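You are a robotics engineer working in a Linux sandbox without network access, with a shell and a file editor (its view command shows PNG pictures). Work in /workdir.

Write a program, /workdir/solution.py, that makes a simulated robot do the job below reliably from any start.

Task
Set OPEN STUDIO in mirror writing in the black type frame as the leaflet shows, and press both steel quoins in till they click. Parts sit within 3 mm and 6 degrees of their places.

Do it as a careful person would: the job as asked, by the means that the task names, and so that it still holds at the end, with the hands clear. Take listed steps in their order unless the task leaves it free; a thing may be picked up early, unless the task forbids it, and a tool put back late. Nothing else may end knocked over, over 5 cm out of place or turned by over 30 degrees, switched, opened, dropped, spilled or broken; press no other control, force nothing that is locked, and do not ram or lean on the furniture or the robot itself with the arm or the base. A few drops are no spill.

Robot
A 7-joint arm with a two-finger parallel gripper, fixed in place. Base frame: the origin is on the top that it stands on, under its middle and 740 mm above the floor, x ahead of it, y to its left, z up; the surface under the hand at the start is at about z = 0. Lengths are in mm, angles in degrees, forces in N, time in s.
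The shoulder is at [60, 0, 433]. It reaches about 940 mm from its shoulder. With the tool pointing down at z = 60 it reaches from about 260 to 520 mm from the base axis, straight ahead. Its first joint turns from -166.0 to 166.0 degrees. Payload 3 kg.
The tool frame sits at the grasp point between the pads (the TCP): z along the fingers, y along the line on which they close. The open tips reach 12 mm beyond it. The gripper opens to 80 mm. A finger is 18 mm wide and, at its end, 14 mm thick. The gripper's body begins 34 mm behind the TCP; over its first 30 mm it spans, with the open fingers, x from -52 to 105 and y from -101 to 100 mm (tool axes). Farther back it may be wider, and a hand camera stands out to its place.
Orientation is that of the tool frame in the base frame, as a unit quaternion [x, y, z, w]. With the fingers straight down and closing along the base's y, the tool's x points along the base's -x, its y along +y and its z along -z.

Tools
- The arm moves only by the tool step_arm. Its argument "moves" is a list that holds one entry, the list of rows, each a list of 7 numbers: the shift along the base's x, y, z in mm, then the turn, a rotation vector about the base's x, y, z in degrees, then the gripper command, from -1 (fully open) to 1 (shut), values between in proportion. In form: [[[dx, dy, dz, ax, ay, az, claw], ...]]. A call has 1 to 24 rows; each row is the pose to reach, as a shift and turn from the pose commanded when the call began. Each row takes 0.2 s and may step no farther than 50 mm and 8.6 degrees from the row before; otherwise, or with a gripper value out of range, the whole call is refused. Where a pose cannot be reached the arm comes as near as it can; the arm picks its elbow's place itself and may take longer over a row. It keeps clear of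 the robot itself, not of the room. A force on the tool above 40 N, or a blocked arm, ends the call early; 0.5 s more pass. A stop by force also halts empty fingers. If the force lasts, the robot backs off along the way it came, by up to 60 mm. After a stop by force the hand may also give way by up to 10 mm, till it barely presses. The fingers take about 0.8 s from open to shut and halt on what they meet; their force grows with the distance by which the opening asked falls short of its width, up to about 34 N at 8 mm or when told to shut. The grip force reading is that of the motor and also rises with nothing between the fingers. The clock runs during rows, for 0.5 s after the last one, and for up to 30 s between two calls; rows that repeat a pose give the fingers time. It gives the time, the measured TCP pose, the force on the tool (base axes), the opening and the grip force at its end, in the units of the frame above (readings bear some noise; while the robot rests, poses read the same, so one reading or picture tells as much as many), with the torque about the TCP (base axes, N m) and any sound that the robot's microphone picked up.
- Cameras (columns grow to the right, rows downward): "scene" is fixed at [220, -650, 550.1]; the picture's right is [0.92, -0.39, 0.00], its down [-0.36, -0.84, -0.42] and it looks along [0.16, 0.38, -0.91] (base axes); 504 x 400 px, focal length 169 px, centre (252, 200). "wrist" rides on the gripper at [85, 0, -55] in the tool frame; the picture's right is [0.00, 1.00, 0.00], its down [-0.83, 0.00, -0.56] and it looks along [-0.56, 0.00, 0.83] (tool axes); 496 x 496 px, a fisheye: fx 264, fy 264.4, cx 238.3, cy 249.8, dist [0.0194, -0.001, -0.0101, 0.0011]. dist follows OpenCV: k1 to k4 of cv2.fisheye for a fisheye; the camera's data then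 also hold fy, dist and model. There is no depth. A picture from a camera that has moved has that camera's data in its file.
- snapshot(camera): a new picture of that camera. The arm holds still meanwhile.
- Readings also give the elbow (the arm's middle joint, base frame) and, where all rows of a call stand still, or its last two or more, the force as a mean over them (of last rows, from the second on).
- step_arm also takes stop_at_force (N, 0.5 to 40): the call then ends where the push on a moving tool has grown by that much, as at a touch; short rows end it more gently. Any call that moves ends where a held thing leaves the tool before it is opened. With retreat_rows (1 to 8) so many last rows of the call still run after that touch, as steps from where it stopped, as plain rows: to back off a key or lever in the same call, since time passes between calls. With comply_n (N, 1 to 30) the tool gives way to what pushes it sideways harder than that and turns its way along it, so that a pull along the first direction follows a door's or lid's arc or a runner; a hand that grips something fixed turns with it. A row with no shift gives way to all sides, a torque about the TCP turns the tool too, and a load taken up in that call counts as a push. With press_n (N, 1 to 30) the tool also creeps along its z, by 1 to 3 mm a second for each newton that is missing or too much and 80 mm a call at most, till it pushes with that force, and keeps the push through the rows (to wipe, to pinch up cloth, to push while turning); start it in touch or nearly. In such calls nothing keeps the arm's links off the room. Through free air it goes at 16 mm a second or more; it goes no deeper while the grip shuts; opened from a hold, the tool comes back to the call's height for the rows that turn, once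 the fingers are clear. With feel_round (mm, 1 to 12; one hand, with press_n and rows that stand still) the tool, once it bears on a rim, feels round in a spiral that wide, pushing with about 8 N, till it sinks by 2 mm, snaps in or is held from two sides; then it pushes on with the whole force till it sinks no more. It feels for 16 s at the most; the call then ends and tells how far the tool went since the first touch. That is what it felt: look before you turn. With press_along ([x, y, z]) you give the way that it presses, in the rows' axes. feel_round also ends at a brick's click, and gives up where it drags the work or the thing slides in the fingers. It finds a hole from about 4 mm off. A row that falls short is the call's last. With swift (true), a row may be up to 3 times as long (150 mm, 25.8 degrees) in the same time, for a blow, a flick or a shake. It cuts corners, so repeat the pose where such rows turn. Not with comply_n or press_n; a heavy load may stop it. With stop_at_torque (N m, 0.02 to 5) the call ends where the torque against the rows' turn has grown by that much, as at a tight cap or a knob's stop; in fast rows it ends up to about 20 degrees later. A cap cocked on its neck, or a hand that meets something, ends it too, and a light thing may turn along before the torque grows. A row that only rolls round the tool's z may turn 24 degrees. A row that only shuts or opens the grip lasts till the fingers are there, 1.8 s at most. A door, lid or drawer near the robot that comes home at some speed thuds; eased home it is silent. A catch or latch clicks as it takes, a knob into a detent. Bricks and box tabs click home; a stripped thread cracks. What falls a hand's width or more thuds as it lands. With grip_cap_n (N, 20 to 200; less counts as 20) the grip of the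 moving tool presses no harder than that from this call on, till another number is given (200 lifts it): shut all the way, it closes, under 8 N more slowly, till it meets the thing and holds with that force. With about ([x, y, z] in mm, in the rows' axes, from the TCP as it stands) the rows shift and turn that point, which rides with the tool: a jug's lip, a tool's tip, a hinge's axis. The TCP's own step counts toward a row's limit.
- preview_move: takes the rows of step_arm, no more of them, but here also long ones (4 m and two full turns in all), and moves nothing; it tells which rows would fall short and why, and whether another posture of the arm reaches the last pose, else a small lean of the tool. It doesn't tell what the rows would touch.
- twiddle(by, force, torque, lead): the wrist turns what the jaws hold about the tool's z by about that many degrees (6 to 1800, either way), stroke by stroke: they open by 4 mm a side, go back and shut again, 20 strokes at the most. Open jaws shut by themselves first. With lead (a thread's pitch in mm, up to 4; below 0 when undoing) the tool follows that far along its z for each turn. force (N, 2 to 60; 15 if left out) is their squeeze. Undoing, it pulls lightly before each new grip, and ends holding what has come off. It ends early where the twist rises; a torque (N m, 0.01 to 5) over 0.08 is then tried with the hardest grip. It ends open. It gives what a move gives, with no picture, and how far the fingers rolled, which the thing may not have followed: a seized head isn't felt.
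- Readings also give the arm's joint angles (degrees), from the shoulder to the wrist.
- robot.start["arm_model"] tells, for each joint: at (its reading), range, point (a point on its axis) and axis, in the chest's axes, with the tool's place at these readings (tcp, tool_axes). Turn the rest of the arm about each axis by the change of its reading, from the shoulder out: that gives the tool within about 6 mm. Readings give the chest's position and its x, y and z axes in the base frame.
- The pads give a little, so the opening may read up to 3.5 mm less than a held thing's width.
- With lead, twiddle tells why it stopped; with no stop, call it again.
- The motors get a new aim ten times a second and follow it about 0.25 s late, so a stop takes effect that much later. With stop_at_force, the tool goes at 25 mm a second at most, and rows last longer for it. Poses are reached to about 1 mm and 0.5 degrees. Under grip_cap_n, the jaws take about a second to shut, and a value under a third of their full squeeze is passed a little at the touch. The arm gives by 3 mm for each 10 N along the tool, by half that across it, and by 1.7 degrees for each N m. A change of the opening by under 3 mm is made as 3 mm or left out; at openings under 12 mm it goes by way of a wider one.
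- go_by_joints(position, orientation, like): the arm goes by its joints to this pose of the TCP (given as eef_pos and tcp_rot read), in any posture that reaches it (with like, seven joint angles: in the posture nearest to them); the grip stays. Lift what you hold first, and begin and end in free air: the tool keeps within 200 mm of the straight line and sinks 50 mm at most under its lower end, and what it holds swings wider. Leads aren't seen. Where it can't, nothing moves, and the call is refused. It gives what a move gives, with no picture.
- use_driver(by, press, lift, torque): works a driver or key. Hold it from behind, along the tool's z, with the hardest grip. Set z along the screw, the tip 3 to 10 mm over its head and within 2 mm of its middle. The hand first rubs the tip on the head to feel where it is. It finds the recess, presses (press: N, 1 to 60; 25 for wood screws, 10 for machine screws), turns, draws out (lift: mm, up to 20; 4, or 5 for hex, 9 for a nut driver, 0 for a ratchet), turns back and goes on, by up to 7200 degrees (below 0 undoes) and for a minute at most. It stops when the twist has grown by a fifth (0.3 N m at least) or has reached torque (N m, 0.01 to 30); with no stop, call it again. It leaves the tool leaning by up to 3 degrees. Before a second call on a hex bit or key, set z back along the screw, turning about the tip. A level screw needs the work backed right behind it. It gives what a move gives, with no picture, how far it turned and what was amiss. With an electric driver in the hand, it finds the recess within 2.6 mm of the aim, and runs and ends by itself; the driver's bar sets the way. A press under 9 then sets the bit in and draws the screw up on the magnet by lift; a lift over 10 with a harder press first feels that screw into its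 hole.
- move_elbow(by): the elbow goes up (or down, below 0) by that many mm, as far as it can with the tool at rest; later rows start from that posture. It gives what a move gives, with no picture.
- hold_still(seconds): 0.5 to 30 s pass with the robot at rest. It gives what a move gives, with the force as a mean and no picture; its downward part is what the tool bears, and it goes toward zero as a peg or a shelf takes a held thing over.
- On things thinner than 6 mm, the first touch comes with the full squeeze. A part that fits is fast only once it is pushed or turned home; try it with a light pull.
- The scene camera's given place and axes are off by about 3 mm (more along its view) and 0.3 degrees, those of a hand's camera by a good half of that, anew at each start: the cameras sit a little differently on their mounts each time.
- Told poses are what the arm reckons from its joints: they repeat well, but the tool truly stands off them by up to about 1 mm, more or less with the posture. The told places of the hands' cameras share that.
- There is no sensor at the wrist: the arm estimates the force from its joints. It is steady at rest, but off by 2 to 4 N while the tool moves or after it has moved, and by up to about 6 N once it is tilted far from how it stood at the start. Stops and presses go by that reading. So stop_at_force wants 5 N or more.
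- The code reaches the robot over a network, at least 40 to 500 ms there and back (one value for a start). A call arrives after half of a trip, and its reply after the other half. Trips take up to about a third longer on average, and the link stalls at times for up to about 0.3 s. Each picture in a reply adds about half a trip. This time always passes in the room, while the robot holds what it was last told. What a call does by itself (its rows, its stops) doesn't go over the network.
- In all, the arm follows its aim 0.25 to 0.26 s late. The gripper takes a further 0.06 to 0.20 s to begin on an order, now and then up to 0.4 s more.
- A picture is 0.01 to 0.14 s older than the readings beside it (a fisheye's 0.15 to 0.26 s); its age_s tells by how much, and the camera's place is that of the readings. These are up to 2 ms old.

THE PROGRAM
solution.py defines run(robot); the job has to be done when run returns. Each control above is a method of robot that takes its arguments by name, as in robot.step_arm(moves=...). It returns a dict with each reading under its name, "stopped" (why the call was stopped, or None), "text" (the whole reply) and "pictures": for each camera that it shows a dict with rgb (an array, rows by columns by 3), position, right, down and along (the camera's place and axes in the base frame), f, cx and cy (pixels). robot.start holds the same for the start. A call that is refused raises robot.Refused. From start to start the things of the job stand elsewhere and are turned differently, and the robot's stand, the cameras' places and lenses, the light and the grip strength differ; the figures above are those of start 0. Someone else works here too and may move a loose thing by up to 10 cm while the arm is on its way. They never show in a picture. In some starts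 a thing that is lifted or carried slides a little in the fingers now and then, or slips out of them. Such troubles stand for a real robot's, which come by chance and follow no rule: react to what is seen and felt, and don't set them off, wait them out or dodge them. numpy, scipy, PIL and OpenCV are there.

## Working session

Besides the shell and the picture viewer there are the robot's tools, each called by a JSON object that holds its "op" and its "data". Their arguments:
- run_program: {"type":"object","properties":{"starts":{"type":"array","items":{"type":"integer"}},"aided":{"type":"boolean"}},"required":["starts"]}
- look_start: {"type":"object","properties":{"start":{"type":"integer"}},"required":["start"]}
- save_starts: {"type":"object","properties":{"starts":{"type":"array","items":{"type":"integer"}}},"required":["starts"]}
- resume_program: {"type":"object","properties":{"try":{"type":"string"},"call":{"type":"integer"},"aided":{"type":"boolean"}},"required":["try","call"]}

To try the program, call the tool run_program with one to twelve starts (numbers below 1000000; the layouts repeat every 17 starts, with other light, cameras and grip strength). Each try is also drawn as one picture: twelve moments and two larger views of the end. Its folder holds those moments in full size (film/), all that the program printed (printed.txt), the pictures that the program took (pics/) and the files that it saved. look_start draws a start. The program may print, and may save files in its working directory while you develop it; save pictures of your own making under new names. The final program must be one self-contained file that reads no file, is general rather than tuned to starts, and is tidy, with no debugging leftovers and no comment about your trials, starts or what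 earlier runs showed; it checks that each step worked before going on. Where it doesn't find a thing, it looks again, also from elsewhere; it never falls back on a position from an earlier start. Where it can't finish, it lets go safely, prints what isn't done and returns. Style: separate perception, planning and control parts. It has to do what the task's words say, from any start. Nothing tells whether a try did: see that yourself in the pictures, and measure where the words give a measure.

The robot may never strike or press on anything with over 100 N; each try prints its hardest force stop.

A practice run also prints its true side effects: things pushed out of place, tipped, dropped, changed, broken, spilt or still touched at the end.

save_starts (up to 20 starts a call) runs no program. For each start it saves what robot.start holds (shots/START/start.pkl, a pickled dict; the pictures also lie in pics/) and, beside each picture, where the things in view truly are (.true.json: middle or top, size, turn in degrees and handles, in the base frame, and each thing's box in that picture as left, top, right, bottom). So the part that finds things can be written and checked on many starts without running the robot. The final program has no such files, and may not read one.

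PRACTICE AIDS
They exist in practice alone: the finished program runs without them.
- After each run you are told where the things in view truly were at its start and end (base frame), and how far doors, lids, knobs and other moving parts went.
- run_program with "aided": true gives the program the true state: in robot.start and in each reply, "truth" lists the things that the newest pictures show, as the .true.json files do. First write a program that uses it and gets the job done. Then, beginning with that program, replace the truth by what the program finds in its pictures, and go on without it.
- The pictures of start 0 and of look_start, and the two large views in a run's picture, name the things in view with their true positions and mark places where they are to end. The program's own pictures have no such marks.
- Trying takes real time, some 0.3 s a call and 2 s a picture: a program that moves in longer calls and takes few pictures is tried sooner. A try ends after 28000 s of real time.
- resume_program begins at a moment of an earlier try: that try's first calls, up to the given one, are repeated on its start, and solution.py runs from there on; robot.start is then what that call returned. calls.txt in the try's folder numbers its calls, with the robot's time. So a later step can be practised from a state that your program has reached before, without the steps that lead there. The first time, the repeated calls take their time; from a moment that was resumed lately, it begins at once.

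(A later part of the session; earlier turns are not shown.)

```bash
cd /workdir; cat src/e_planning.py src/f_control.py
```

```text
# ======================================================================================
# Planning: places, grips, landings and pushes
# ======================================================================================

HOVER, CARRY = 45.0, 32.0   # heights over a place of work, with the hand empty and loaded
RELEASE = 6.0               # how far the fingers open to let go


@dataclass(eq=False)
class Place:
    """Where a part belongs, in the frame's axes. It is let go one of `setbacks` behind that,
    where the fingers have room, and one of `drops` above the bed. The last block of a line has `play`
    between its neighbour and the rail. The other fields record the work done there."""
    kind: str
    home: np.ndarray
    setbacks: tuple
    drops: tuple = (0,)
    play: float = 0.0
    steps: int = 0
    pushed: int = 0
    bumps: int = 0
    locked: bool = False
    trouble: object = None


def lay_out():
    """All places in the leaflet's order, each line packed to the right and to the far rail."""
    places, y = [], FRAME_INNER[1]
    for letters, spacer in LINES:
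        x = FRAME_INNER[0]
        for kind in letters:
            home = make_pose((x - SIZE[kind][0] / 2, y - BLOCK_DEPTH / 2, BED))
            places.append(Place(kind, home, (19, 25, 31, 36) if spacer == NARROW else (19,)))
            x -= SIZE[kind][0]
        places[-1].play = x + FRAME_INNER[0]
        places[-1].setbacks += (46, 52, 58) if spacer == NARROW else ()
        y -= BLOCK_DEPTH + SIZE[spacer][1]
        home = make_pose((0, y + SIZE[spacer][1] / 2, BED))
        places.append(Place(spacer, home, (24,)) if spacer == NARROW else
                      Place(spacer, home, (2.5,), drops=(12.6, 14, 16)))
    middle = (y - FRAME_INNER[1]) / 2
    return places + [Place(QUOIN, make_pose((x, middle, BED)), (0.7,)) for x in (QUOIN_X, -QUOIN_X)]


def misplacement(bench, part, place):
    """How far a part lies from a place, along the frame's axes, and by how much it is turned."""
    error = inverse(bench.frame @ place.home) @ part.pose
    return error[:3, 3], wrap(yaw_of(error), 180 if part.kind in REVERSIBLE else 360)


def is_home(bench, part, place):
    """Whether a part lies at a place. Until it has been pushed, it must lie very near."""
    (x, y, z), turn = misplacement(bench, part, place)
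    slack = 2.6 if place.pushed or place.kind == QUOIN else 1.0
    return (part.kind == place.kind and abs(x + place.play / 2) < 3 and abs(y) < slack
            and abs(z) < 3 and abs(turn) < 4)


def is_done(bench, place):
    return (any(is_home(bench, part, place) for part in bench.parts)
            and (place.locked or place.kind != QUOIN))


def lined_up(bench, part, place):
    """Whether a part lies behind its place so that a push may bring it there."""
    (x, y, z), turn = misplacement(bench, part, place)
    return (place.kind != QUOIN and place.pushed < 3 and abs(z) < 2 and abs(turn) < 8
            and -max(place.setbacks) - 6 < y < 2 and -3 < x + place.play / 2 < 2)


def part_for(bench, place, places):
    """The part to go on with for a place: one that is in the frame, else from the left first."""
    spare = [part for part in bench.parts if part.kind == place.kind
             and not any(is_home(bench, part, other) for other in places if other is not place)]
    return min(spare, default=None, key=lambda part: (not bench.in_frame(part.pose[:3, 3]),
                                                      distance(part.pose, bench.trays[0])))


@dataclass
class Grip:
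    """`hold` is the tool's pose in the part's axes, `closing` the axis that the fingers close
    along. Closing from `opening` draws the part by `drag` along the tool's y and turns it by
    `skew`. A leaning hand comes and goes straight from above or, if `slanting`, along its axis."""
    hold: np.ndarray
    closing: int
    width: float
    opening: float
    drag: float
    skew: float
    slanting: bool
    cost: float

    def at(self, pose):
        return pose @ make_pose(yaw=self.skew) @ self.hold @ make_pose((0, self.drag, 0))

    def above(self, pose, height):
        at = self.at(pose)
        return make_pose(height * at[:3, 2] / at[2, 2]) @ at if self.slanting else raised(at, height)


def fingertip_pose(point, heading, lean):
    """The tool's pose with the fingertips over a point and their lowest edge at its height."""
    tilt = np.radians(abs(lean))
    pose = tool_pose(point, heading, lean)
    pose[:3, 3] += (*(-6 * pose[:2, 2]), FINGER_TIP * np.cos(tilt) + FINGER_HALF * np.sin(tilt))
    return pose


@cache
def grips(kind, for_setting):
    """Ways to take a part, the plainest first. For setting it, the hand is upright and the
    fingers close where the frame has room for them."""
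    size = SIZE[kind]
    heights = {3.5: 0, 8: 80, 12: 400} if kind in TYPE else {3.5: 0, 8: 80}
    if for_setting:
        axes, leans, skews = [0 if kind == QUOIN else 1], (0, -15, 15, -30, 30), [0]
        heights = {WIDE: {11: 0}, QUOIN: {8: 0}}.get(kind, heights)
        shifts = (-3.5, 3.5) if kind == "I" else (0,)
    else:
        axes = [axis for axis in (0, 1) if size[axis] < 60]
        leans, skews = (0, -15, 15, -30, -38, -44, -49), (0, -18, 18, -32, 32, -42, 42)
        shifts = (0, -30, 30) if kind in SPACERS else (0,)
    found = []
    for axis, side, lean, height, shift, skew, drag, play in product(
            axes, (0, 180), leans, heights, shifts, skews, (0, -6, 6, -12, 12), (7, 3)):
        slant = np.radians(abs(skew))
        span = size[axis] / np.cos(slant) + 2 * FINGER_HALF * np.tan(slant)
        on_faces = span * np.sin(slant) + 2 * FINGER_HALF * np.cos(slant) < size[1 - axis]
        opening = span + 2 * (abs(drag) + play)
        if opening <= FULL_OPENING and (not skew or on_faces and not drag):
            hold = fingertip_pose((shift, 0, height), side + 90 * (1 - axis), lean)
            cost = ((25 if for_setting else 8) * abs(lean) + heights[height] + 5 * abs(shift) + 25 * abs(drag)
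                    + 25 * abs(skew) - 50 * play)
            found += [Grip(hold, axis, size[axis], opening, drag, skew, slanting, cost + slanting)
                      for slanting in {False, lean != 0}]
    return sorted(found, key=lambda grip: grip.cost)


def column(pose, height):
    """Poses on the way straight up from a pose."""
    return np.array([raised(pose, z) for z in np.linspace(0, height, 4)])


def load_boxes(kind, hold):
    """A held part in the tool's axes, just clear of the surface that it stands on."""
    return solid(kind).at(inverse(hold) @ make_pose((0, 0, 0.8)))


def can_take(kind, pose, grip, obstacles):
    way = np.array([grip.above(pose, height) for height in np.linspace(0, HOVER, 7)])
    return (clear(way, hand_boxes(grip.opening, 3, 1), obstacles)
            and clear(way, hand_boxes(grip.width, 3, 0.5) + load_boxes(kind, grip.hold), obstacles))


def landing_way(place, setback, drop):
    """The way down to the bed, as x and z from the place. A block comes down beside its
    neighbour and slides up to it. The last of a line does so above the rail and then sinks
    into the middle of its gap; from far behind, it slides up to the rail instead."""
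    top = CARRY - 4
    if place.kind not in TYPE:
        return [(0, top), (0, drop)]
    if not place.play:
        return [(-3, top), (-3, 1), (0.3, 1), (0, 0)]
    middle = -place.play / 2
    if setback > BLOCK_DEPTH:
        return [(2, top), (2, 1), (-place.play - 0.3, 1), (middle - 0.3, 0)]
    return [(-3, top), (-3, 16), (0.3, 16), (middle, 16), (middle, 0)]


def find_landing(bench, part, place, hold):
    """Tool poses that set down a part held so, as near its place as the hand has room, or None."""
    obstacles = bench.obstacles(without=part)
    hand = hand_boxes(SIZE[place.kind][0 if place.kind == QUOIN else 1] + RELEASE, 2.5, 0.3)
    for setback, drop in product(place.setbacks, place.drops):
        way = [bench.frame @ place.home @ make_pose((x, -setback, z)) @ hold
               for x, z in landing_way(place, setback, drop)]
        if clear(column(way[-1], CARRY - drop), hand, obstacles):
            return way
    return None


def holds_at_place(kind, hold):
    """The same hold with the part's axes either way round, where that makes no difference."""
    return [make_pose(yaw=yaw) @ hold for yaw in ((0, 180) if kind in REVERSIBLE else (0,))]


def setting_grips(bench, part, pose, place, current):
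    """Grips that take a part at `pose` and can set it at its place, the best first."""
    obstacles, options, landings = bench.obstacles(without=part), [], {}
    for grip in grips(part.kind, for_setting=True):
        key = grip.hold.tobytes()
        if key not in landings:
            landings[key] = [bench.frame @ place.home @ hold
                             for hold in holds_at_place(part.kind, grip.hold)
                             if find_landing(bench, part, place, hold)]
        if landings[key]:
            at = grip.at(pose)
            onward = min(effort(at, landing) for landing in landings[key])
            options.append((grip.cost + effort(current, at) / 3 + onward, grip))
    for _, grip in sorted(options, key=lambda option: option[0]):
        if can_take(part.kind, pose, grip, obstacles):
            yield grip


def fetching_grips(bench, part):
    """Any grips that take a part, the plainest first."""
    obstacles = bench.obstacles(without=part)
    ranked = sorted(grips(part.kind, for_setting=False),
                    key=lambda grip: grip.cost + strain(grip.at(part.pose)))
    return (grip for grip in ranked if can_take(part.kind, part.pose, grip, obstacles))


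def resting_poses(bench, part, hold, width, place, current):
    """Free poses on the trays to put a held part down at, from which it can then be set at
    `place`, if one is given."""
    obstacles = bench.obstacles(without=part)
    spots = range(-90, 91, 30)
    poses = [tray @ make_pose((x, y, TRAY_FLOOR), yaw)
             for tray, x, y, yaw in product(bench.trays, spots, spots, range(0, 360, 30))]
    room = Boxes(solid(part.kind).centre + (0, 0, 1), np.eye(3), solid(part.kind).half + (10, 10, 0))
    for pose in sorted(poses, key=lambda pose: effort(current, pose @ hold)):
        if (not room.at(pose).overlaps(obstacles).any()
                and clear(column(pose @ hold, CARRY), hand_boxes(width + RELEASE, 3, 1), obstacles)):
            grip = place and next(setting_grips(bench, part, pose, place, current), None)
            if not place or grip and not grip.drag:
                yield pose


def pushes(bench, part, place, current):
    """Tool poses at which the shut fingers begin and end a push of a part to its place."""
    shift, _ = misplacement(bench, part, place)
    obstacles, options = bench.obstacles(without=part), []
    tips = RAIL_TOP + 1.3 if part.kind in TYPE else BED + 8
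    for heading, lean in product(range(0, 360, 90), (0, -15, 15)):
        if lean and heading % 180:
            continue
        behind = SIZE[part.kind][1] / 2 + (FINGER_HALF if heading % 180 else FINGER_THICKNESS)
        start, end = (bench.frame @ place.home
                      @ fingertip_pose((shift[0], y - behind, tips - BED), heading, lean)
                      for y in (shift[1] - 2, 0.5))
        if (clear(column(start, CARRY), hand_boxes(0, 2.5, 0.4), obstacles)
                and clear(end, hand_boxes(0, 2.5, -1.5), obstacles)):
            options.append((effort(current, start) + 15 * abs(lean), start, end))
    return [option[1:] for option in sorted(options, key=lambda option: option[0])]


def presses(bench, part, current):
    """Tool poses at which the shut fingers touch the middle of a quoin's top, the best first."""
    tops = [part.pose @ fingertip_pose((0, 0, SIZE[QUOIN][2]), heading, lean)
            for heading, lean in product(range(0, 360, 45), (0, -10, 10))]
    hand, obstacles = hand_boxes(0, 2.5, 0.4), bench.obstacles(without=part)
    return sorted((top for top in tops if clear(column(raised(top, -1), CARRY), hand, obstacles)),
                  key=lambda top: effort(current, top) + 3000 * np.hypot(*top[:2, 2]))


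# ======================================================================================
# Control: the arm
# ======================================================================================

class Trouble(Exception):
    """A step did not work."""


class Missing(Trouble):
    """A part is nowhere to be seen."""


class Arm:
    """Moves the tool along poses and keeps the latest readings. The rows of a call count from
    the commanded pose, `aim`; the joints stick a little, so the measured one scatters about it."""
    ROWS = 20

    def __init__(self, robot):
        self.robot = robot
        self.mount, self.gain = np.zeros(6), np.ones(3)
        self.clicks = 0
        self.read(robot.start)
        self.aim, self.claw = self.pose, -1.0

    def read(self, reply):
        self.reply = reply
        self.pose = make_pose(reply["eef_pos"])
        self.pose[:3, :3] = Rotation.from_quat(reply["tcp_rot"]).as_matrix()
        self.opening = reply["gripper_width"]
        self.clicks += any(sound in str(reply.get("heard")) for sound in ("snap", "click"))

    def rows(self, poses):
        turns = rotvec_of(poses[:, :3, :3] @ self.aim[:3, :3].T)
        claws = np.full((len(poses), 1), self.claw)
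        return [np.hstack([poses[:, :3, 3] - self.aim[:3, 3], turns, claws]).tolist()]

    def follow(self, poses, **guard):
        """Go through poses that lie a row apart. Gives whether the arm came through."""
        for first in range(0, len(poses), self.ROWS):
            chunk = np.array(poses[first:first + self.ROWS])
            self.read(self.robot.step_arm(moves=self.rows(chunk), **guard))
            error = inverse(chunk[-1]) @ self.pose
            if (self.reply["stopped"] or np.linalg.norm(error[:3, 3]) > 5
                    or np.linalg.norm(rotvec_of(error)) > 1.5):
                self.aim = self.pose
                return False
            trust = 0.25 if np.linalg.norm(chunk[-1, :3, 3] - self.aim[:3, 3]) > 10 else 0.0
            self.aim = chunk[-1] @ turned(trust * rotvec_of(error), trust * error[:3, 3])
        return True

    def legs(self, corners, step, turn=7.5):
        return [glide(a, b, step, turn) for a, b in zip([self.aim, *corners], corners)]

    def move(self, *corners, step=40, **guard):
        """Go straight from corner to corner, with a short rest at each."""
        return self.follow([pose for leg in self.legs(corners, step) for pose in (*leg, leg[-1])],
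                           **guard)

    def can_follow(self, corners):
        rows = self.rows(np.concatenate(self.legs(corners, 400, 100)))
        return not self.robot.preview_move(moves=rows).get("would fall short")

    def raise_elbow(self):
        """Turning the tool swings the elbow aside; bring it back over the line of the arm."""
        bearing = make_pose(SHOULDER, bearing_of(self.pose))
        if abs(apply(inverse(bearing), self.reply["elbow"])[1]) > 25:
            self.read(self.robot.move_elbow(by=300))

    def set_opening(self, opening):
        self.claw = float(np.clip(1 - 2 * opening / FULL_OPENING, -1, 1))
        self.follow([self.aim] * 2)

    def look(self, spare=0.0):
        """A picture from the hand camera. The hand is masked, but for `spare` mm at the pads."""
        picture = self.robot.snapshot(camera="wrist")["pictures"]["wrist"]
        hand = (PALM + finger_boxes(self.opening + 2 * spare)).grown(1.5).at(self.pose)
        return View(picture, self.mount, hand, self.gain)
```

```bash
cd /workdir; cat src/g_job.py; cat dev/hooks.py dev/build.py dev/mkst.py dev/sum.py
```

```text
# ======================================================================================
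# Control: the job
# ======================================================================================

GUARD = 8.0   # a push that ends a careful move, in N
# Ever firmer presses for a quoin. The last ones go on to the arm's own limit of 40 N.
PRESSES = [dict(step=1.5, stop_at_force=22), dict(step=1.5, stop_at_force=33), dict(step=1.5),
           dict(step=3.5)]
OVERVIEW, SEARCH_HEIGHT = 340.0, 160.0
STEPS_PER_PLACE = 30


class Job:
    def __init__(self, robot):
        self.robot, self.arm = robot, Arm(robot)
        self.places = lay_out()
        self.bench = None
        self.held = self.hold = self.grip = None   # the part in the hand, and how it is held

    # ---- getting about ----

    def travel(self, goal, obstacles=None):
        """Go to a pose by a free route. Gives False, without moving, if there is none."""
        arm = self.arm
        obstacles = obstacles or self.bench.obstacles(without=self.held)
        load = load_boxes(self.held.kind, self.hold) if self.held else Boxes()
        for route in routes(arm.aim, goal, arm.opening, load, obstacles):
            if arm.can_follow(route):
                arrived = arm.move(*route, step=25 if self.held else 40)
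                self.check_hold()
                if not arrived:
                    self.rise(20)
                    raise Trouble("the arm did not get through")
                arm.raise_elbow()
                return True
        return False

    def visit(self, goals, obstacles=None):
        """Go to the first of some poses that can be reached and take a picture there."""
        known = obstacles or self.bench.obstacles(without=self.held)
        free = (goal for goal in goals if clear(goal, hand_boxes(self.arm.opening, 8), known))
        if any(self.travel(goal, known) for goal in islice(free, 6)):
            return self.arm.look()
        return None

    def rise(self, height):
        self.arm.move(raised(self.arm.aim, height), step=15)
        self.check_hold()

    # ---- looking ----

    def survey(self):
        """Find the trays, the leaflet and the frame, calibrate the hand camera, find the parts."""
        self.rise(max(0.0, OVERVIEW - self.arm.pose[2, 3]))
        self.bench = self.map_bench(self.spot_trays())
        self.calibrate()
        for tray, y in product(self.bench.trays, (40, -110)):
            self.search_at(apply(tray, (0, y, 0)), STOCK)

    def spot_trays(self):
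        """The trays in the scene camera's picture; the arm swings aside if it hides them."""
        start, picture = self.arm.aim, self.robot.start["pictures"]["scene"]
        for swing in (0, 35, -35, 70, -70):
            if swing:
                self.travel(make_pose((0, 0, 60), swing) @ start, STAND.grown(4))
                picture = self.robot.snapshot(camera="scene")["pictures"]["scene"]
            trays = find_trays(View(picture))
            if trays:
                return trays
        raise Trouble("the trays were not found")

    def map_bench(self, trays):
        """Fit the trays, the leaflet and the frame in a view from high above them."""
        middle = between(trays)
        rough = STAND.grown(4) + TABLE + BACKGROUND.at(middle @ make_pose((0, 125, 0)))
        goals = [tool_pose(apply(middle, (0, y, OVERVIEW)), yaw_of(middle) + 90 + turn)
                 for turn, y in product((0, 30, -30, 60, -60), (0, 40))]
        for first in range(0, len(goals), 2):
            view = self.visit(goals[first:], rough)
            if view:
                fitted = [fit_pose(view, tray_shape, tray, ON_TABLE, reaches=(10, 6, 4, 2.5, 1.5))
                          for tray in trays]
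                trays = [fit.pose if fit.support > 0.4 else tray for fit, tray in zip(fitted, trays)]
                leaflet, frame = find_leaflet(view, trays), find_frame(view, middle[:3, 3])
                if min(leaflet.support, frame.support) > 0.5:
                    return Bench(trays, leaflet.pose, frame.pose)
        raise Trouble("the frame or the leaflet was not found")

    def calibrate(self):
        """Look at the frame from four sides to find how the hand camera sits on its mount."""
        arm, bench = self.arm, self.bench
        for heights in ((90, 120, 160), (130, 170)):
            centre, now = bench.frame[:2, 3], twist_of(arm.pose)
            heading = bearing_of(tool_pose((*centre, 0))) - TWIST_MIDDLE
            twists = sorted((-135, -45, 45, 135), key=lambda t: (abs(t - now) > 45, t * np.sign(now)))
            views = [self.visit([tool_pose((*centre, z), heading - twist) for z in heights])
                     for twist in twists]
            views = [view for view in views if view]
            if len(views) > 1:
                mount, frame, support = calibrate_mount(views, bench.frame)
                if support > 0.5:
                    arm.mount, arm.gain, bench.frame = mount, balance_white(views, frame), frame
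                    return
            self.find_frame_again()
        raise Trouble("the hand camera could not be calibrated")

    def find_frame_again(self):
        bench = self.bench
        for height in (240, 300):
            view = self.visit(viewpoints(bench.frame[:3, 3], height, self.arm.pose))
            if view:
                fit = find_frame(view, bench.frame[:3, 3], bench.furniture())
                if fit.support > 0.5:
                    bench.move_frame(fit.pose)
                    return
        raise Trouble("the frame was lost from sight")

    def inspect_frame(self):
        """A picture from where the hand is, to which the frame's pose is refitted."""
        view = self.arm.look(2.5 if self.held else 0)
        if not self.bench.track_frame(view):
            self.find_frame_again()
            raise Trouble("the frame was not where it had been")
        return view

    def search_at(self, point, kinds):
        view = self.visit(viewpoints(point, SEARCH_HEIGHT, self.arm.pose))
        if view:
            self.bench.review(view)
            self.bench.discover(view, kinds)

    def find(self, kind):
        """Look for a missing part where it was last seen, then around there, then everywhere."""
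        bench, middle = self.bench, between(self.bench.trays)
        self.arm.set_opening(FULL_OPENING)
        points = [apply(middle, (x, y, 0)) for y in (20, -110, -230) for x in range(-400, 401, 133)]
        last = bench.last_seen.get(kind, self.arm.pose)[:3, 3]
        points.sort(key=lambda point: np.hypot(*(point - last)[:2]))
        for point in [last] + points:
            self.search_at(point, bench.missing())
            if kind not in bench.missing():
                return
        raise Missing(f"no {kind} part was found")

    def verify(self, part):
        """See where a part lies now that it has been handled."""
        bench = self.bench
        view = self.inspect_frame() if bench.in_frame(part.pose[:3, 3]) else self.arm.look()
        if part not in bench.review(view) and part in bench.parts:
            self.search_at(part.pose[:3, 3], bench.missing())

    # ---- handling parts ----

    def check_hold(self):
        arm, part = self.arm, self.held
        if part and ("left" in (arm.reply["stopped"] or "") or arm.opening < self.grip.width - 5):
            part.pose, self.held = arm.pose @ inverse(self.hold), None
            self.bench.forget(part)
            self.rise(HOVER)
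            raise Trouble(f"the {part.kind} part slipped out")

    def approach(self, part, options):
        """Hover over a part, ready for the first grip that `options` gives and the arm can reach,
        and see that the part is still there. Gives that grip, or None if there is none."""
        arm, bench = self.arm, self.bench
        for _ in range(4):
            for grip in islice(options(), 8):
                arm.set_opening(grip.opening)
                if self.travel(grip.above(part.pose, HOVER)):
                    break
            else:
                return None
            before = part.pose
            if part not in bench.review(arm.look()):
                if part in bench.parts:
                    self.search_at(before[:3, 3], bench.missing())
                raise Trouble(f"the {part.kind} part was not where it had been")
            if distance(before, part.pose) < 6 and can_take(part.kind, part.pose, grip,
                                                            bench.obstacles(without=part)):
                return grip
        raise Trouble(f"the {part.kind} part could not be approached")

    def take(self, part, options):
        """Pick a part up. Gives False if none of the grips from `options` can be made."""
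        arm, grip = self.arm, self.approach(part, options)
        if not grip:
            return False
        arm.move(grip.above(part.pose, 30), step=10)
        if not arm.move(grip.at(part.pose), step=4, stop_at_force=GUARD):
            arm.move(grip.above(part.pose, HOVER), step=10)
            raise Trouble(f"the fingers met something beside the {part.kind} part")
        arm.set_opening(0)
        if not -4 < arm.opening - grip.width < (grip.opening - grip.width - 4 if grip.skew else 1.5):
            arm.set_opening(grip.opening)
            arm.move(grip.above(part.pose, HOVER), step=10)
            raise Trouble(f"the grip on the {part.kind} part failed")
        error = (inverse(grip.at(part.pose)) @ arm.pose)[:3, 3]
        self.held, self.grip, self.hold = part, grip, grip.hold @ make_pose(error * (1, 0, 1))
        arm.move(grip.above(part.pose, 1), grip.above(part.pose, CARRY), step=8)
        self.check_hold()
        return True

    def let_go(self):
        """Open the fingers, rise, and see where the part has come to lie."""
        arm, part = self.arm, self.held
        pose, self.held = arm.pose @ inverse(self.hold), None
        part.pose = make_pose((*pose[:2, 3], self.bench.floor(pose[:3, 3])), yaw_of(pose))
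        arm.set_opening(self.grip.width + RELEASE)
        self.rise(HOVER)
        self.verify(part)

    def put_aside(self, place=None):
        """Put the held part down on a tray, so that it can be taken afresh for a place."""
        arm = self.arm
        poses = resting_poses(self.bench, self.held, self.hold, self.grip.width, place, arm.pose)
        for pose in islice(poses, 6):
            if self.travel(raised(pose @ self.hold, CARRY)):
                self.lower(raised(pose @ self.hold, -0.3))
                self.let_go()
                return
        raise Trouble(f"there is no room to put the {self.held.kind} part down")

    def lower(self, pose):
        came = self.arm.move(pose, step=3, stop_at_force=GUARD)
        self.check_hold()
        return came

    def hover_over(self, place):
        """Carry the held part over its place and see how it sits in the fingers. Gives the way
        on which to set it down, or None if the hand has no room."""
        arm, bench, part = self.arm, self.bench, self.held
        for hold in sorted(holds_at_place(part.kind, self.hold),
                           key=lambda hold: effort(arm.pose, bench.frame @ place.home @ hold)):
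            way = find_landing(bench, part, place, hold)
            if way and self.travel(raised(way[0], 4)):
                self.hold, part.pose = hold, arm.pose @ inverse(hold)
                fit = fit_held(self.inspect_frame(), part.kind, part.pose, self.grip.closing)
                self.hold = inverse(fit.pose) @ arm.pose
                return find_landing(bench, part, place, self.hold)
        return None

    def land(self, place):
        """Set the held part down in the frame. Gives False if the hand has no room for that."""
        poses = self.hover_over(place)
        if not poses:
            return False
        self.arm.move(poses[0], step=10)
        for before, pose in zip(poses, poses[1:]):
            if pose[2, 3] > before[2, 3] - 0.5:
                self.arm.move(pose, step=0.7, stop_at_force=6)
            elif not self.lower(pose) and self.arm.pose[2, 3] > poses[-1][2, 3] + 3:
                self.rise(poses[0][2, 3] - self.arm.pose[2, 3])
                place.bumps += 1
                if place.bumps % 2 == 0:
                    return False
                raise Trouble(f"the {self.held.kind} part met something in the frame")
        self.let_go()
        return True

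    def push_home(self, part, place):
        """Push a part to its place with the shut fingers. Gives False if they have no room."""
        arm = self.arm
        arm.set_opening(0)
        for start, end in pushes(self.bench, part, place, arm.pose):
            if self.travel(raised(start, CARRY)):
                break
        else:
            return False
        place.pushed += 1
        if arm.move(start, step=4, stop_at_force=GUARD):
            back, begun = unit((start - end)[:3, 3]), arm.pose
            if distance(start, end) < 8 or arm.move(make_pose(3 * back) @ end, step=3,
                                                    stop_at_force=GUARD):
                arm.move(end, step=0.7, stop_at_force=6)
            part.pose = make_pose(-back * max(0.0, distance(begun, arm.pose) - 2)) @ part.pose
            arm.move(make_pose(2 * back) @ arm.aim)
        self.rise(HOVER)
        self.verify(part)
        return True

    def press_in(self, part, place):
        """Press a quoin down with the shut fingers, harder each time, until it clicks."""
        arm = self.arm
        arm.set_opening(0)
        for top in presses(self.bench, part, arm.pose):
            if self.travel(raised(top, CARRY)):
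                break
        else:
            raise Trouble("there is no room to press the quoin")
        arm.move(raised(top, 4), step=4, stop_at_force=GUARD)
        clicks = arm.clicks
        for press in PRESSES:
            arm.move(raised(top, -24), **press)
            arm.move(raised(top, 4), step=4)
            place.locked = arm.clicks > clicks
            if place.locked:
                break
        place.steps += 0 if place.locked else STEPS_PER_PLACE // 3
        self.rise(HOVER)
        self.verify(part)
        if not place.locked:
            raise Trouble("the quoin did not click")

    # ---- the sequence ----

    def advance(self, place):
        """Take the next step toward filling a place."""
        bench = self.bench
        if self.held:
            if self.held.kind != place.kind:
                self.put_aside()
            elif not self.land(place):
                self.put_aside(place)
            return
        part = part_for(bench, place, self.places)
        if part is None:
            self.find(place.kind)
        elif place.kind == QUOIN and is_home(bench, part, place):
            self.press_in(part, place)
        elif not (lined_up(bench, part, place) and self.push_home(part, place)):
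            place.pushed = 0
            if self.take(part, lambda: setting_grips(bench, part, part.pose, place, self.arm.pose)):
                return
            if not self.take(part, lambda: fetching_grips(bench, part)):
                raise Trouble(f"the {part.kind} part cannot be reached")
            self.put_aside(place)

    def open_places(self):
        return [place for place in self.places if not is_done(self.bench, place)]

    def set_forme(self):
        """Fill the places in their order, and look the whole frame over at the end."""
        for _ in range(3):
            while self.open_places():
                place = self.open_places()[0]
                place.steps += 1
                try:
                    self.advance(place)
                except Missing:
                    raise
                except Trouble as trouble:
                    place.trouble = trouble
                if place.steps > STEPS_PER_PLACE and not is_done(self.bench, place):
                    raise Trouble(f"the {place.kind} part could not be set: {place.trouble}")
            self.arm.set_opening(FULL_OPENING)
            self.search_at(self.bench.frame[:3, 3], [])
            if not self.open_places():
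                return

    def withdraw(self):
        """Put down what the hand still holds and lift it clear."""
        if self.held:
            try:
                self.put_aside()
            except Trouble:
                if self.held:
                    self.lower(raised(self.arm.aim, -self.arm.aim[2, 3]))
                    self.arm.set_opening(self.grip.width + RELEASE)
                    self.held = None
        self.rise(max(0.0, SEARCH_HEIGHT - self.arm.pose[2, 3]))


def run(robot):
    job = Job(robot)
    try:
        job.survey()
        job.set_forme()
    except (Trouble, robot.Refused) as trouble:
        print(f"Stopped: {trouble}.")
    job.withdraw()
    undone = job.open_places() if job.bench else job.places
    print("Not done: " + ", ".join(place.kind for place in undone) if undone else
          "OPEN STUDIO is set and both quoins have clicked.")
import pickle,time,traceback,sys
np.set_printoptions(suppress=True,linewidth=250,precision=2)
_f=open("dev.txt","w"); LOG=[]; JOB=[None]; NCALL=[0]
def note(*a): _f.write(" ".join(map(str,a))+"\n"); _f.flush()
f3=lambda M:'(%.1f,%.1f,%.1f|%.1f)'%(*M[:3,3],yaw_of(M))
f6=lambda M:'(%.1f,%.1f,%.1f|%.1f,%.1f,%.1f)'%(*M[:3,3],*rotvec_of(M))
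v3=lambda p:'%.1f,%.1f,%.1f'%tuple(p)
KNOWN=('stopped','text','clock','eef_pos','tcp_rot','wrist_force','wrist_torque','gripper_width','grasp_force','joint angles','elbow','truth','pictures','chest position','chest axes',"joints allow a turn about the tool's z of",'mean force','stops so far')
class Spy:
    def __init__(s,r): s._r=r; s.start=r.start; s.Refused=r.Refused
    def __getattr__(s,n):
        def call(**k):
            r=getattr(s._r,n)(**k); NCALL[0]+=1; j=JOB[0]
            if n=='snapshot':
                b=j.bench
                LOG.append(dict(n=NCALL[0],tag=sys._getframe(2).f_code.co_name+'/'+sys._getframe(3).f_code.co_name,pic=r['pictures'][k['camera']],pose=j.arm.pose,w=j.arm.opening,truth=r.get('truth'),mount=j.arm.mount,gain=j.arm.gain,
                    held=j.held and (j.held.kind,j.hold,j.grip.closing),grip=j.held and vars(j.grip),places=[(p.pushed,p.locked) for p in j.places],
                    bench=b and dict(trays=b.trays,leaflet=b.leaflet,frame=b.frame,parts=[(p.kind,p.pose,p.quality) for p in b.parts])))
                note(NCALL[0],' snap',len(LOG)-1,LOG[-1]['tag'])
            elif n=='preview_move':
                if r.get('would fall short'): note(NCALL[0],' PREVIEW',r['text'][:100].replace('\n',' '))
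            else:
                p=np.array(r['eef_pos']); F=np.array(r['wrist_force']); w=''
                if j.bench is not None:
                    q=apply(inverse(j.bench.frame),p)
                    if np.hypot(*q[:2])<130: p=q; F=j.bench.frame[:3,:3].T@F; w='F'
                fr=sys._getframe(1)
                while not isinstance(fr.f_locals.get('self'),Job) and fr.f_back: fr=fr.f_back
                extra={a:b for a,b in r.items() if a not in KNOWN and not a.startswith('stopped in') and n!='move_elbow'}
                st=(r['stopped'] or '').replace("the force on the tool changed by as much as was asked; the commanded pose now lies on the row's line, as far along as the tool got",'GUARD')
                note(NCALL[0],' %.0fs'%r['clock'],fr.f_code.co_name if n=='step_arm' else n,w+v3(p),'f',v3(F),'w',r['gripper_width'],st and 'STOP '+st,extra and 'EXTRA '+str(extra) or '',np.round(r['joint angles']).astype(int).tolist() if fr.f_code.co_name=='travel' else '')
            return r
        return call
def _wrap(obj,name,show):
    old=obj[name] if isinstance(obj,dict) else getattr(obj,name)
    def new(*a,**k):
        r=old(*a,**k); show(r,*a,**k); return r
    obj.__setitem__(name,new) if isinstance(obj,dict) else setattr(obj,name,new)
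def _held(r,v,kind,g,c):
    e=inverse(g)@r.pose; note('   SLID' if np.linalg.norm(e[:3,3])>2 or np.linalg.norm(rotvec_of(e))>2.5 or r.agreeing<.6 else '   held',kind,f6(e),'%.2f'%r.agreeing)
_wrap(globals(),'fit_held',_held)
_wrap(globals(),'calibrate_mount',lambda r,v,f:note('   mount',r[0],f3(r[1]),'%.2f'%r[2],len(v)))
_wrap(globals(),'find_leaflet',lambda r,*a:note('   leaflet',f3(r.pose),'%.2f'%r.support))
_wrap(globals(),'find_frame',lambda r,*a:note('   frame',f3(r.pose),'%.2f'%r.support))
_wrap(Bench,'discover',lambda r,b,v,k:note('   discover missing',b.missing()))
_wrap(Bench,'forget',lambda r,b,p:note('   FORGET',p.kind,f3(p.pose)))
_wrap(Trouble,'__init__',lambda r,t,*a:note('TROUBLE',*a))
_mf=Bench.move_frame
def _move_frame(b,pose):
    e=inverse(b.frame)@pose
    if np.hypot(*e[:2,3])>1.2 or abs(yaw_of(e))>.5: note('   FRAMEMOVED',f3(e))
    _mf(b,pose)
Bench.move_frame=_move_frame
_rv=Bench.review
def _review(b,v):
    old={p:p.pose for p in b.parts}; r=_rv(b,v)
    note('   review',' '.join(p.kind[:2]+('F'+f3(inverse(b.frame)@p.pose) if b.in_frame(p.pose[:3,3]) else f3(inverse(old[p])@p.pose)) for p in r if distance(p.pose,JOB[0].arm.pose)<45 or distance(p.pose,old[p])>2)); return r
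Bench.review=_review
_adv=Job.advance
def _advance(j,place):
    if place.steps==1: note('== place',j.places.index(place),place.kind,f3(place.home))
    _adv(j,place)
Job.advance=_advance
_ap=Job.approach
def _approach(j,part,o):
    g=_ap(j,part,o)
    if g: note('   grip',part.kind,'lean %.0f drag %d skew %d axis %d h %.0f'%(np.degrees(np.arccos(min(1,-g.hold[2,2]))),g.drag,g.skew,g.closing,g.hold[2,3]))
    return g
Job.approach=_approach
_init=Job.__init__
def _jinit(j,robot):
    JOB[0]=j; _init(j,Spy(robot))
    if 'ST' in globals():
        b=ST['bench']; a=j.arm; a.mount=ST['mount']; a.gain=ST.get('gain',np.array([.96,.99,1.05]))
        j.bench=Bench(b['trays'],b['leaflet'],b['frame']); j.bench.parts=[Part(*p) for p in b['parts']]
        a.claw=1.0 if ST['held'] or ST['w']<1 else 1-ST['w']/40; j.survey=lambda:None
        for p,(n,k) in zip(j.places,ST.get('places',[(1,False)]*11)): p.pushed,p.locked=n,k
        if ST['held']:
            kind,j.hold,c=ST['held']; j.held=min((p for p in j.bench.parts if p.kind==kind),key=lambda p:distance(p.pose,a.pose))
            j.grip=Grip(**ST['grip']) if ST.get('grip') else grips(kind,True)[0]
Job.__init__=_jinit
_run=run
def run(robot):
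    try: _run(robot)
    except Exception: note('CRASH',traceback.format_exc())
    finally:
        j=JOB[0]
        if j.bench: note('END',*['%s%s'%(p.kind[:2],f3(inverse(j.bench.frame)@p.pose)) for p in j.bench.parts])
        pickle.dump(LOG,open('log.pkl','wb'))
import sys,glob
src=''.join(open(f).read() for f in sorted(glob.glob('/workdir/src/*.py')))
for t in sys.argv[1:]: src+='\n\n'+open(t).read()
open('/workdir/solution.py','w').write(src)
compile(src,'solution.py','exec'); print(len(src.splitlines()),'lines')
# mkst run snap -> dev/st.py
import pickle,sys,numpy as np
l=pickle.load(open(sys.argv[1]+'/log.pkl','rb'))[int(sys.argv[2])]
st={k:l[k] for k in('mount','bench','held','w','gain','grip','places') if k in l}
np.set_printoptions(threshold=100000,precision=6,suppress=True)
open('/workdir/dev/st.py','w').write('from numpy import array,float32\nST='+repr(st).replace('np.float64','float')+'\n'); print('call',l['n'])
# compact summary of runs: sum.py runs/NNN_*
exec(open('/workdir/dev/lib.py').read())
import re,os
for r in sys.argv[1:]:
    T=open(r+'/dev.txt').read().splitlines(); pr=open(r+'/printed.txt').read().strip().replace('\n',' | ')[:150]
    clock=[m.group(1) for l in T if (m:=re.match(r'\d+  (\d+)s',l))]
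    print('##',r[5:],'L%d'%(int(r.split('start')[1])%17),clock[-1]+'s',pr)
    ev=[]; call=''; place=''
    for l in T:
        if l[:1].isdigit(): call=l.split()[0]
        if l.startswith('== place'): place=l.split()[3]
        if re.search('TROUBLE|SLID|CRASH|FORGET|FRAMEMOVED',l): ev.append((call,re.sub(r'\s+',' ',l.strip())[:80]))
        elif 'STOP' in l and 'press_in' not in l and ('GUARD' not in l or ' lower ' not in l): ev.append((call,l.split()[2]+' '+l.split('STOP')[1][:90].replace(' stopped in row','')))
        elif 'heard' in l: ev.append((call,l.split()[2]+' '+l.split('EXTRA')[1][:40]+l.split('STOP')[-1].split('EXTRA')[0][15:70].replace('the force on the tool passed its','')[:18]))
    seen=Counter(); out=[]
    for c,e in ev:
        k=re.sub(r'[-\d.]+','',e); seen[k]+=1
        if seen[k]<=2: out.append(c+':'+e)
    print('   '+'; '.join(out[:16]), '(+%d more)'%(len(ev)-min(16,len(out))) if len(ev)>min(16,len(out)) else '')
    if os.path.exists(r+'/log.pkl'):
        L=pickle.load(open(r+'/log.pkl','rb')); tr=[l['truth'] for l in L if l['truth'] and any(t['name']=='type frame' for t in l['truth'])]
        if tr:
            f=[t for t in tr[-1] if t['name']=='type frame'][0]; f0=[t for t in tr[0] if t['name']=='type frame'][0]
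            B=Bench([],None,make_pose((*f['centre'][:2],0),f['yaw'])); P=tparts(tr[-1]); errs=[]
            for pl in lay_out():
                c=[misplacement(B,p,pl) for p in P if p.kind==pl.kind]
                c=min(c,key=lambda e:np.hypot(*e[0][:2]),default=None)
                errs.append((pl.kind[:2],np.hypot(*c[0][:2]),abs(c[1])) if c else (pl.kind[:2],999,0))
            print('   worst',[(k,round(float(d),1),round(float(a))) for k,d,a in sorted(errs,key=lambda e:-e[1]-e[2]/2)[:3]],'frame moved %.0f'%np.hypot(*(np.array(f['centre'])-f0['centre'])[:2]))
```

```bash
cd /workdir; cat dev/lib.py dev/p1.py dev/h4.py; ls runs; python3 dev/sum.py runs/015_* | cut -c1-900
```

```text
import glob,pickle,time,sys,json
exec(''.join(open(f).read() for f in sorted(glob.glob('/workdir/src/*.py'))))
np.set_printoptions(suppress=True,linewidth=200,precision=2)
from PIL import Image
def KIND(n):
    return {'leaf block':'leaf','narrow spacer bar':NARROW,'wide spacer bar':WIDE,'spring quoin':QUOIN}.get(n) or (n[7].upper() if n.endswith(' block') else None)
def mkview(l,mount): return View(l['pic'],mount,(PALM+finger_boxes(l['w']+5*bool(l.get('held')))).grown(1.5).at(l['pose']),l.get('gain',np.ones(3)))
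def tparts(truth): return [Part(KIND(t['name']),make_pose((*t['centre'][:2],{0:0,5:5.3,3:3}.get(int(t['foot_top_z'][0]),t['foot_top_z'][0])),t['yaw'])) for t in truth if KIND(t['name'])]
def sheet(ims,cols,name):
    h=max(i.shape[0] for i in ims);w=max(i.shape[1] for i in ims)
    S=np.zeros((h*((len(ims)+cols-1)//cols),w*cols,3),np.uint8)
    for k,i in enumerate(ims):
        i=np.clip(i,0,255); i=i if i.ndim==3 else np.dstack([i]*3)
        S[k//cols*h:k//cols*h+i.shape[0],k%cols*w:k%cols*w+i.shape[1]]=i
    Image.fromarray(S).save('/workdir/v/'+name+'.png')
f3=lambda M:'(%.1f,%.1f,%.1f|%.1f)'%(*M[:3,3],yaw_of(M))
def overlay(v,shape,pose,hid=Boxes(),size=300,span=None,zoom=None):
    e=shape(apply(inverse(pose),v.eye)).at(pose); e=e.where(v.shows(e.points,hid)); px=v.project(e.points)
    n,off,c=find_edges(v,e,1.5)
    mid=(px.min(0)+px.max(0))/2; z=zoom or size/(np.ptp(px,axis=0).max()+30)
    M=np.array([[z,0,size/2-mid[0]*z],[0,z,size/2-mid[1]*z]])
    im=cv2.warpAffine(v.picture['rgb'],M,(size,size),flags=cv2.INTER_CUBIC).astype(float)
    im=np.clip(im*230/np.percentile(im,99),0,255).astype(np.uint8).copy()
    for p,o,k in zip(px,off,c):
        cv2.circle(im,tuple(np.round((M@[*p,1])*8).astype(int)),8,(0,255,0) if abs(o)<.8 and k>10 else (255,0,0),-1,cv2.LINE_AA,3)
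    return im
search_span=lambda k:(4,4,0)
exec(open('/workdir/dev/lib.py').read())
def layout(s):
    T=[]
    for c in('scene','wrist'):
        for t in json.load(open(f'/workdir/shots/{s}/pics/000_{c}.true.json'))['things']:
            if not any(u['name']==t['name'] and u['centre']==t['centre'] for u in T): T.append(t)
    P=tparts(T); g=lambda k:[p for p in P if p.kind==k][0]
    q=g(QUOIN); P.append(Part(QUOIN,q.pose@make_pose((90,0,0))))
    n=g('N').pose; t1=make_pose((*n[:2,3],0),yaw_of(n)+5)@make_pose((-5,-80,0)); t2=raised(g(NARROW).pose,-5.3)@make_pose((26,22,0))
    F=[t for t in T if t['name']=='type frame'][0]
    mid=between([t1,t2]); mid=make_pose(mid[:3,3],round(yaw_of(mid)/45)*45)
    B=Bench([t1,t2],mid@make_pose((-30,148,0)),make_pose((*F['centre'][:2],0),F['yaw'])); B.parts=P
    return B
if __name__=='__main__':
  for s in range(17):
    B=layout(s); cur=tool_pose((*B.frame[:2,3],90)); out=[]; t0=time.time(); done=[]
    for place in lay_out():
        part=min((p for p in B.parts if p.kind==place.kind and p not in done),key=lambda p:distance(p.pose,B.trays[0]))
        g=next(setting_grips(B,part,part.pose,place,cur),None); note=''
        if g is None:
            f=next(fetching_grips(B,part),None)
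            if f is None: note='NOFETCH'
            else:
                r=next(resting_poses(B,part,f.hold,f.width,place,f.at(part.pose)),None)
                note='fetch(l%.0f,d%d,s%d,a%d)'%(np.degrees(np.arccos(-f.hold[2,2])),f.drag,f.skew,f.closing)
                if r is None: note+='NOREST'
                else: part.pose=r; g=next(setting_grips(B,part,part.pose,place,cur),None)
        if g:
            if g.drag: note+='d%d'%g.drag
            if g.hold[2,2]>-.99: note+='L%.0f'%np.degrees(np.arccos(-g.hold[2,2]))
            if g.hold[2,3]>21 and place.kind not in (WIDE,QUOIN): note+='h%d'%(g.hold[2,3]-12)
            sb=[round(-(inverse(B.frame@place.home)@x[-1]@inverse(h))[1,3]) for x,h in ((find_landing(B,part,place,h),h) for h in holds_at_place(part.kind,g.hold)) if x][0]
            if sb>19 and place.kind!=NARROW: note+='sb%d'%sb
            part.pose=B.frame@place.home@make_pose((0,-sb,0))
            if place.kind!=QUOIN and not pushes(B,part,place,cur): note+='NOPUSH'
        part.pose=B.frame@place.home; done.append(part)
        if note: out.append(place.kind[:6]+':'+note)
    print(s,round(time.time()-t0,1),*out)
exec(open('/workdir/dev/lib.py').read())
# h4 run snap kind : overlay of the believed part, and its fit
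L=pickle.load(open(sys.argv[1]+'/log.pkl','rb')); ims=[]
for a in sys.argv[2:]:
    n,kind=a.split(':'); kind={'wi':WIDE,'na':NARROW,'qu':QUOIN}.get(kind,kind); l=L[int(n)]; v=mkview(l,l['mount']); b=l['bench']
    B=Bench(b['trays'],b['leaflet'],b['frame']); B.parts=[Part(*p) for p in b['parts']]
    c=[p for p in B.parts if p.kind==kind] or [p for p in tparts(l['truth']) if p.kind==kind]
    p=min(c,key=lambda p:distance(p.pose,l['pose']))
    hid=B.furniture()+FRAME_BODY.at(B.frame).grown(-1)+B.bodies(without=p).grown(-1.5)
    f=fit_part(v,kind,p.pose,hid,search_span(kind))
    print(a,f3(p.pose),f3(f.pose),'sup %.2f agr %.2f seen %.2f like %.2f'%(f.support,f.agreeing,f.seen,likeness(v,kind,f.pose,hid)),[f3(t.pose) for t in tparts(l['truth'] or []) if t.kind==kind])
    ims+=[l['pic']['rgb'],overlay(v,part_shape(kind),f.pose,hid,size=496)]
sheet(ims,4 if len(ims)>2 else 2,'h4')
002_start1
003_start0
004_start0
005_start13
006_start13
007_start17
008_start18
008_start19
008_start20
008_start21
008_start25
008_start26
008_start28
008_start30
008_start31
009_start0
010_start0
011_start0
012_start0
013_start0
014_start0
015_start38
015_start39
015_start45
015_start47
## 015_start38 L4 796s Stopped: the narrow spacer part could not be set: the narrow spacer part met something in the frame. | Not done: narrow spacer, S, T, U, D, I, O, wide
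   296:SLID narrow spacer (2.1,-0.4,0.0|0.0,0.1,0.0) 0.69; 331:SLID narrow spacer (2.8,-0.7,0.4|0.1,0.9,0.3) 0.89; 351:TROUBLE the narrow spacer part met something in the frame; 525:TROUBLE the narrow spacer part could not be set: the narrow spacer part met some (+5 more)
   worst [('D', 338.8, 106), ('T', 322.2, 101), ('I', 346.4, 13)] frame moved 0
## 015_start39 L5 718s OPEN STUDIO is set and both quoins have clicked.
   484:press_in  {'heard': 'snap'}  9: GUARD ; 526:press_in  {'heard': 'snap'}  11: GUARD  
   worst [('qu', 77.9, 0), ('qu', 1.5, 0), ('S', 0.8, 0)] frame moved 0
## 015_start45 L11 967s Stopped: the leaf part could not be set: the leaf part was not where it had been. | Not done: leaf, narrow spacer, S, T, U, D, I, O, wide spacer, quoi
   104:FRAMEMOVED (1.4,-0.4,0.1|0.2); 191:TROUBLE the leaf part was not where it had been; 214:TROUBLE the leaf part was not where it had been; 868:TROUBLE the leaf part could not be set: the leaf part was not where it had been (+29 more)
   worst [('D', 351.5, 104), ('T', 334.2, 109), ('U', 321.3, 131)] frame moved 0
## 015_start47 L13 847s Stopped: the O part could not be set: None. | Not done: O, P, E, N, leaf, narrow spacer, S, T, U, D, I, O, wide spacer, quoin, quoin
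   515:TROUBLE the O part could not be set: None 
   worst [('T', 343.5, 88), ('D', 340.6, 83), ('I', 360.2, 40)] frame moved 1
```

```bash
cd /workdir; export OMP_NUM_THREADS=1; sed -n '/== place 5/,$p' runs/015_start45/dev.txt | head -70 | cut -c1-170; python3 dev/h4.py runs/015_start45 29:leaf 30:leaf
```

```text
== place 5 leaf (-67.0,47.8,3.0|0.0)
182  311s approach F-39.7,16.0,75.1 f -0.5,0.3,1.2 w 56.2   
184  314s travel 333.6,-8.3,77.4 f 0.0,-1.3,2.3 w 56.2   [-69, 40, 42, 155, -36, 30, -126]
185  316s move_elbow 333.6,-8.0,77.2 f -1.6,-1.3,2.4 w 56.2   [-28, 26, 18, 156, 20, 26, -166]
186  snap 29 approach/_approach
   review 
188  321s travel 383.5,-6.6,149.0 f -1.9,-0.2,-0.1 w 56.2   [-28, 24, 36, 144, 134, -18, -147]
189  323s travel 391.2,-6.4,160.4 f -1.9,0.2,1.0 w 56.2   [-30, 26, 37, 138, 142, -25, -140]
190  324s move_elbow 391.1,-6.5,160.3 f -1.7,0.3,1.0 w 56.2   [-30, 26, 37, 139, 142, -25, -140]
191  snap 30 visit/search_at
   review na(-0.3,0.3,0.0|-0.0)
   discover missing []
TROUBLE the leaf part was not where it had been
192  326s approach 391.1,-6.5,160.3 f -1.7,0.1,1.0 w 56.2   
193  PREVIEW would fall short: row 1 (row 1: joint 5, 6 at its end (1 is at the shoulder); short by 27.0 mm and 1
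194  PREVIEW would fall short: row 2, 3 (row 2: joint 5, 6 at its end (1 is at the shoulder); short by 32.0 mm an
195  PREVIEW would fall short: row 2, 3 (row 2: joint 5, 6 at its end (1 is at the shoulder); short by 40.0 mm an
196  PREVIEW would fall short: row 2, 3 (row 2: joint 5, 6 at its end (1 is at the shoulder); short by 57.0 mm an
197  PREVIEW would fall short: row 1, 2, 3 (row 1: joint 5, 6 at its end (1 is at the shoulder); short by 81.0 mm
198  328s approach 391.1,-6.5,160.3 f -1.7,0.1,1.1 w 56.2   
199  PREVIEW would fall short: row 1 (row 1: joint 5, 6 at its end (1 is at the shoulder); short by 38.0 mm and 2
200  PREVIEW would fall short: row 2, 3 (row 2: joint 5, 6 at its end (1 is at the shoulder); short by 25.0 mm an
201  PREVIEW would fall short: row 2, 3 (row 2: joint 5, 6 at its end (1 is at the shoulder); short by 31.0 mm an
202  PREVIEW would fall short: row 2, 3 (row 2: joint 5, 6 at its end (1 is at the shoulder); short by 44.0 mm an
203  PREVIEW would fall short: row 1, 2, 3 (row 1: joint 5, 6 at its end (1 is at the shoulder); short by 81.0 mm
204  330s approach 391.1,-6.5,160.3 f -1.9,0.2,1.0 w 56.2   
206  335s travel 340.5,-8.5,88.2 f -0.3,-0.4,1.1 w 56.2   [-34, 24, 24, 159, 36, 19, -164]
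207  337s travel 333.1,-9.8,76.7 f -0.5,-1.5,2.5 w 56.2   [-28, 26, 17, 156, 21, 25, -167]
208  338s move_elbow 333.2,-9.8,76.8 f -0.6,-1.5,2.5 w 56.2   [-28, 26, 17, 156, 21, 25, -167]
209  snap 31 approach/_approach
   review 
211  343s travel 384.2,-7.7,149.6 f -1.0,0.7,0.9 w 56.2   [-26, 23, 34, 144, 137, -18, -151]
212  345s travel 391.8,-6.7,159.8 f -1.0,-0.7,0.6 w 56.2   [-27, 26, 34, 138, 144, -25, -142]
213  346s move_elbow 391.9,-6.6,159.9 f -1.0,-0.8,0.5 w 56.2   [-27, 26, 34, 138, 144, -25, -142]
214  snap 32 visit/search_at
   review na(-0.1,-0.3,0.0|-0.0)
   discover missing []
TROUBLE the leaf part was not where it had been
215  348s approach 391.9,-6.6,159.9 f -0.9,-0.8,0.7 w 56.2   
216  PREVIEW would fall short: row 1 (row 1: joint 5, 6 at its end (1 is at the shoulder); short by 28.0 mm and 1
217  PREVIEW would fall short: row 2, 3 (row 2: joint 5, 6 at its end (1 is at the shoulder); short by 32.0 mm an
218  PREVIEW would fall short: row 2, 3 (row 2: joint 5, 6 at its end (1 is at the shoulder); short by 40.0 mm an
219  PREVIEW would fall short: row 2, 3 (row 2: joint 5, 6 at its end (1 is at the shoulder); short by 57.0 mm an
220  PREVIEW would fall short: row 1, 2, 3 (row 1: joint 5, 6 at its end (1 is at the shoulder); short by 81.0 mm
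221  350s approach 391.9,-6.6,159.9 f -0.9,-0.6,0.5 w 56.2   
222  PREVIEW would fall short: row 1 (row 1: joint 5, 6 at its end (1 is at the shoulder); short by 37.0 mm and 2
223  PREVIEW would fall short: row 2, 3 (row 2: joint 5, 6 at its end (1 is at the shoulder); short by 25.0 mm an
224  PREVIEW would fall short: row 2, 3 (row 2: joint 5, 6 at its end (1 is at the shoulder); short by 31.0 mm an
225  PREVIEW would fall short: row 2, 3 (row 2: joint 5, 6 at its end (1 is at the shoulder); short by 44.0 mm an
226  PREVIEW would fall short: row 1, 2, 3 (row 1: joint 5, 6 at its end (1 is at the shoulder); short by 81.0 mm
227  352s approach 391.9,-6.6,159.9 f -0.9,-0.7,0.6 w 56.2   
229  357s travel 341.0,-8.3,87.7 f -0.1,-0.8,1.2 w 56.2   [-36, 24, 26, 160, 35, 18, -163]
230  359s travel 333.8,-9.0,76.9 f 0.1,-0.8,1.6 w 56.2   [-30, 26, 18, 156, 19, 25, -166]
231  360s move_elbow 333.8,-8.9,77.0 f 0.1,-0.6,1.5 w 56.2   [-30, 26, 18, 156, 20, 25, -166]
232  snap 33 approach/_approach
   review 
234  365s travel 384.1,-6.8,149.1 f -0.5,0.1,0.4 w 56.2   [-28, 24, 37, 145, 132, -18, -145]
235  367s travel 391.9,-6.9,160.4 f -1.5,-0.7,0.4 w 56.2   [-29, 26, 36, 138, 143, -25, -141]
236  368s move_elbow 391.9,-6.9,160.4 f -1.5,-0.7,0.3 w 56.2   [-29, 26, 36, 138, 143, -25, -142]
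237  snap 34 visit/search_at
   review na(-0.3,0.4,0.0|0.0)
   discover missing []
TROUBLE the leaf part was not where it had been
238  370s approach 391.9,-6.9,160.4 f -1.6,-0.6,0.2 w 56.2   
239  PREVIEW would fall short: row 1 (row 1: joint 5, 6 at its end (1 is at the shoulder); short by 28.0 mm and 1
240  PREVIEW would fall short: row 2, 3 (row 2: joint 5, 6 at its end (1 is at the shoulder); short by 32.0 mm an
241  PREVIEW would fall short: row 2, 3 (row 2: joint 5, 6 at its end (1 is at the shoulder); short by 40.0 mm an
242  PREVIEW would fall short: row 2, 3 (row 2: joint 5, 6 at its end (1 is at the shoulder); short by 57.0 mm an
243  PREVIEW would fall short: row 1, 2, 3 (row 1: joint 5, 6 at its end (1 is at the shoulder); short by 82.0 mm
244  372s approach 391.9,-6.9,160.4 f -1.5,-0.7,0.4 w 56.2   
29:leaf (331.3,-6.5,5.3|135.2) (331.0,-6.4,5.2|135.1) sup 0.97 agr 0.97 seen 1.00 like 0.94 ['(267.0,281.0,3.0|-120.0)', '(332.0,-7.0,5.3|-45.0)']
30:leaf (331.3,-6.5,5.3|135.2) (331.4,-6.9,5.2|135.1) sup 1.00 agr 1.00 seen 1.00 like 0.94 ['(267.0,281.0,3.0|-120.0)', '(332.0,-7.0,5.3|-45.0)']
```

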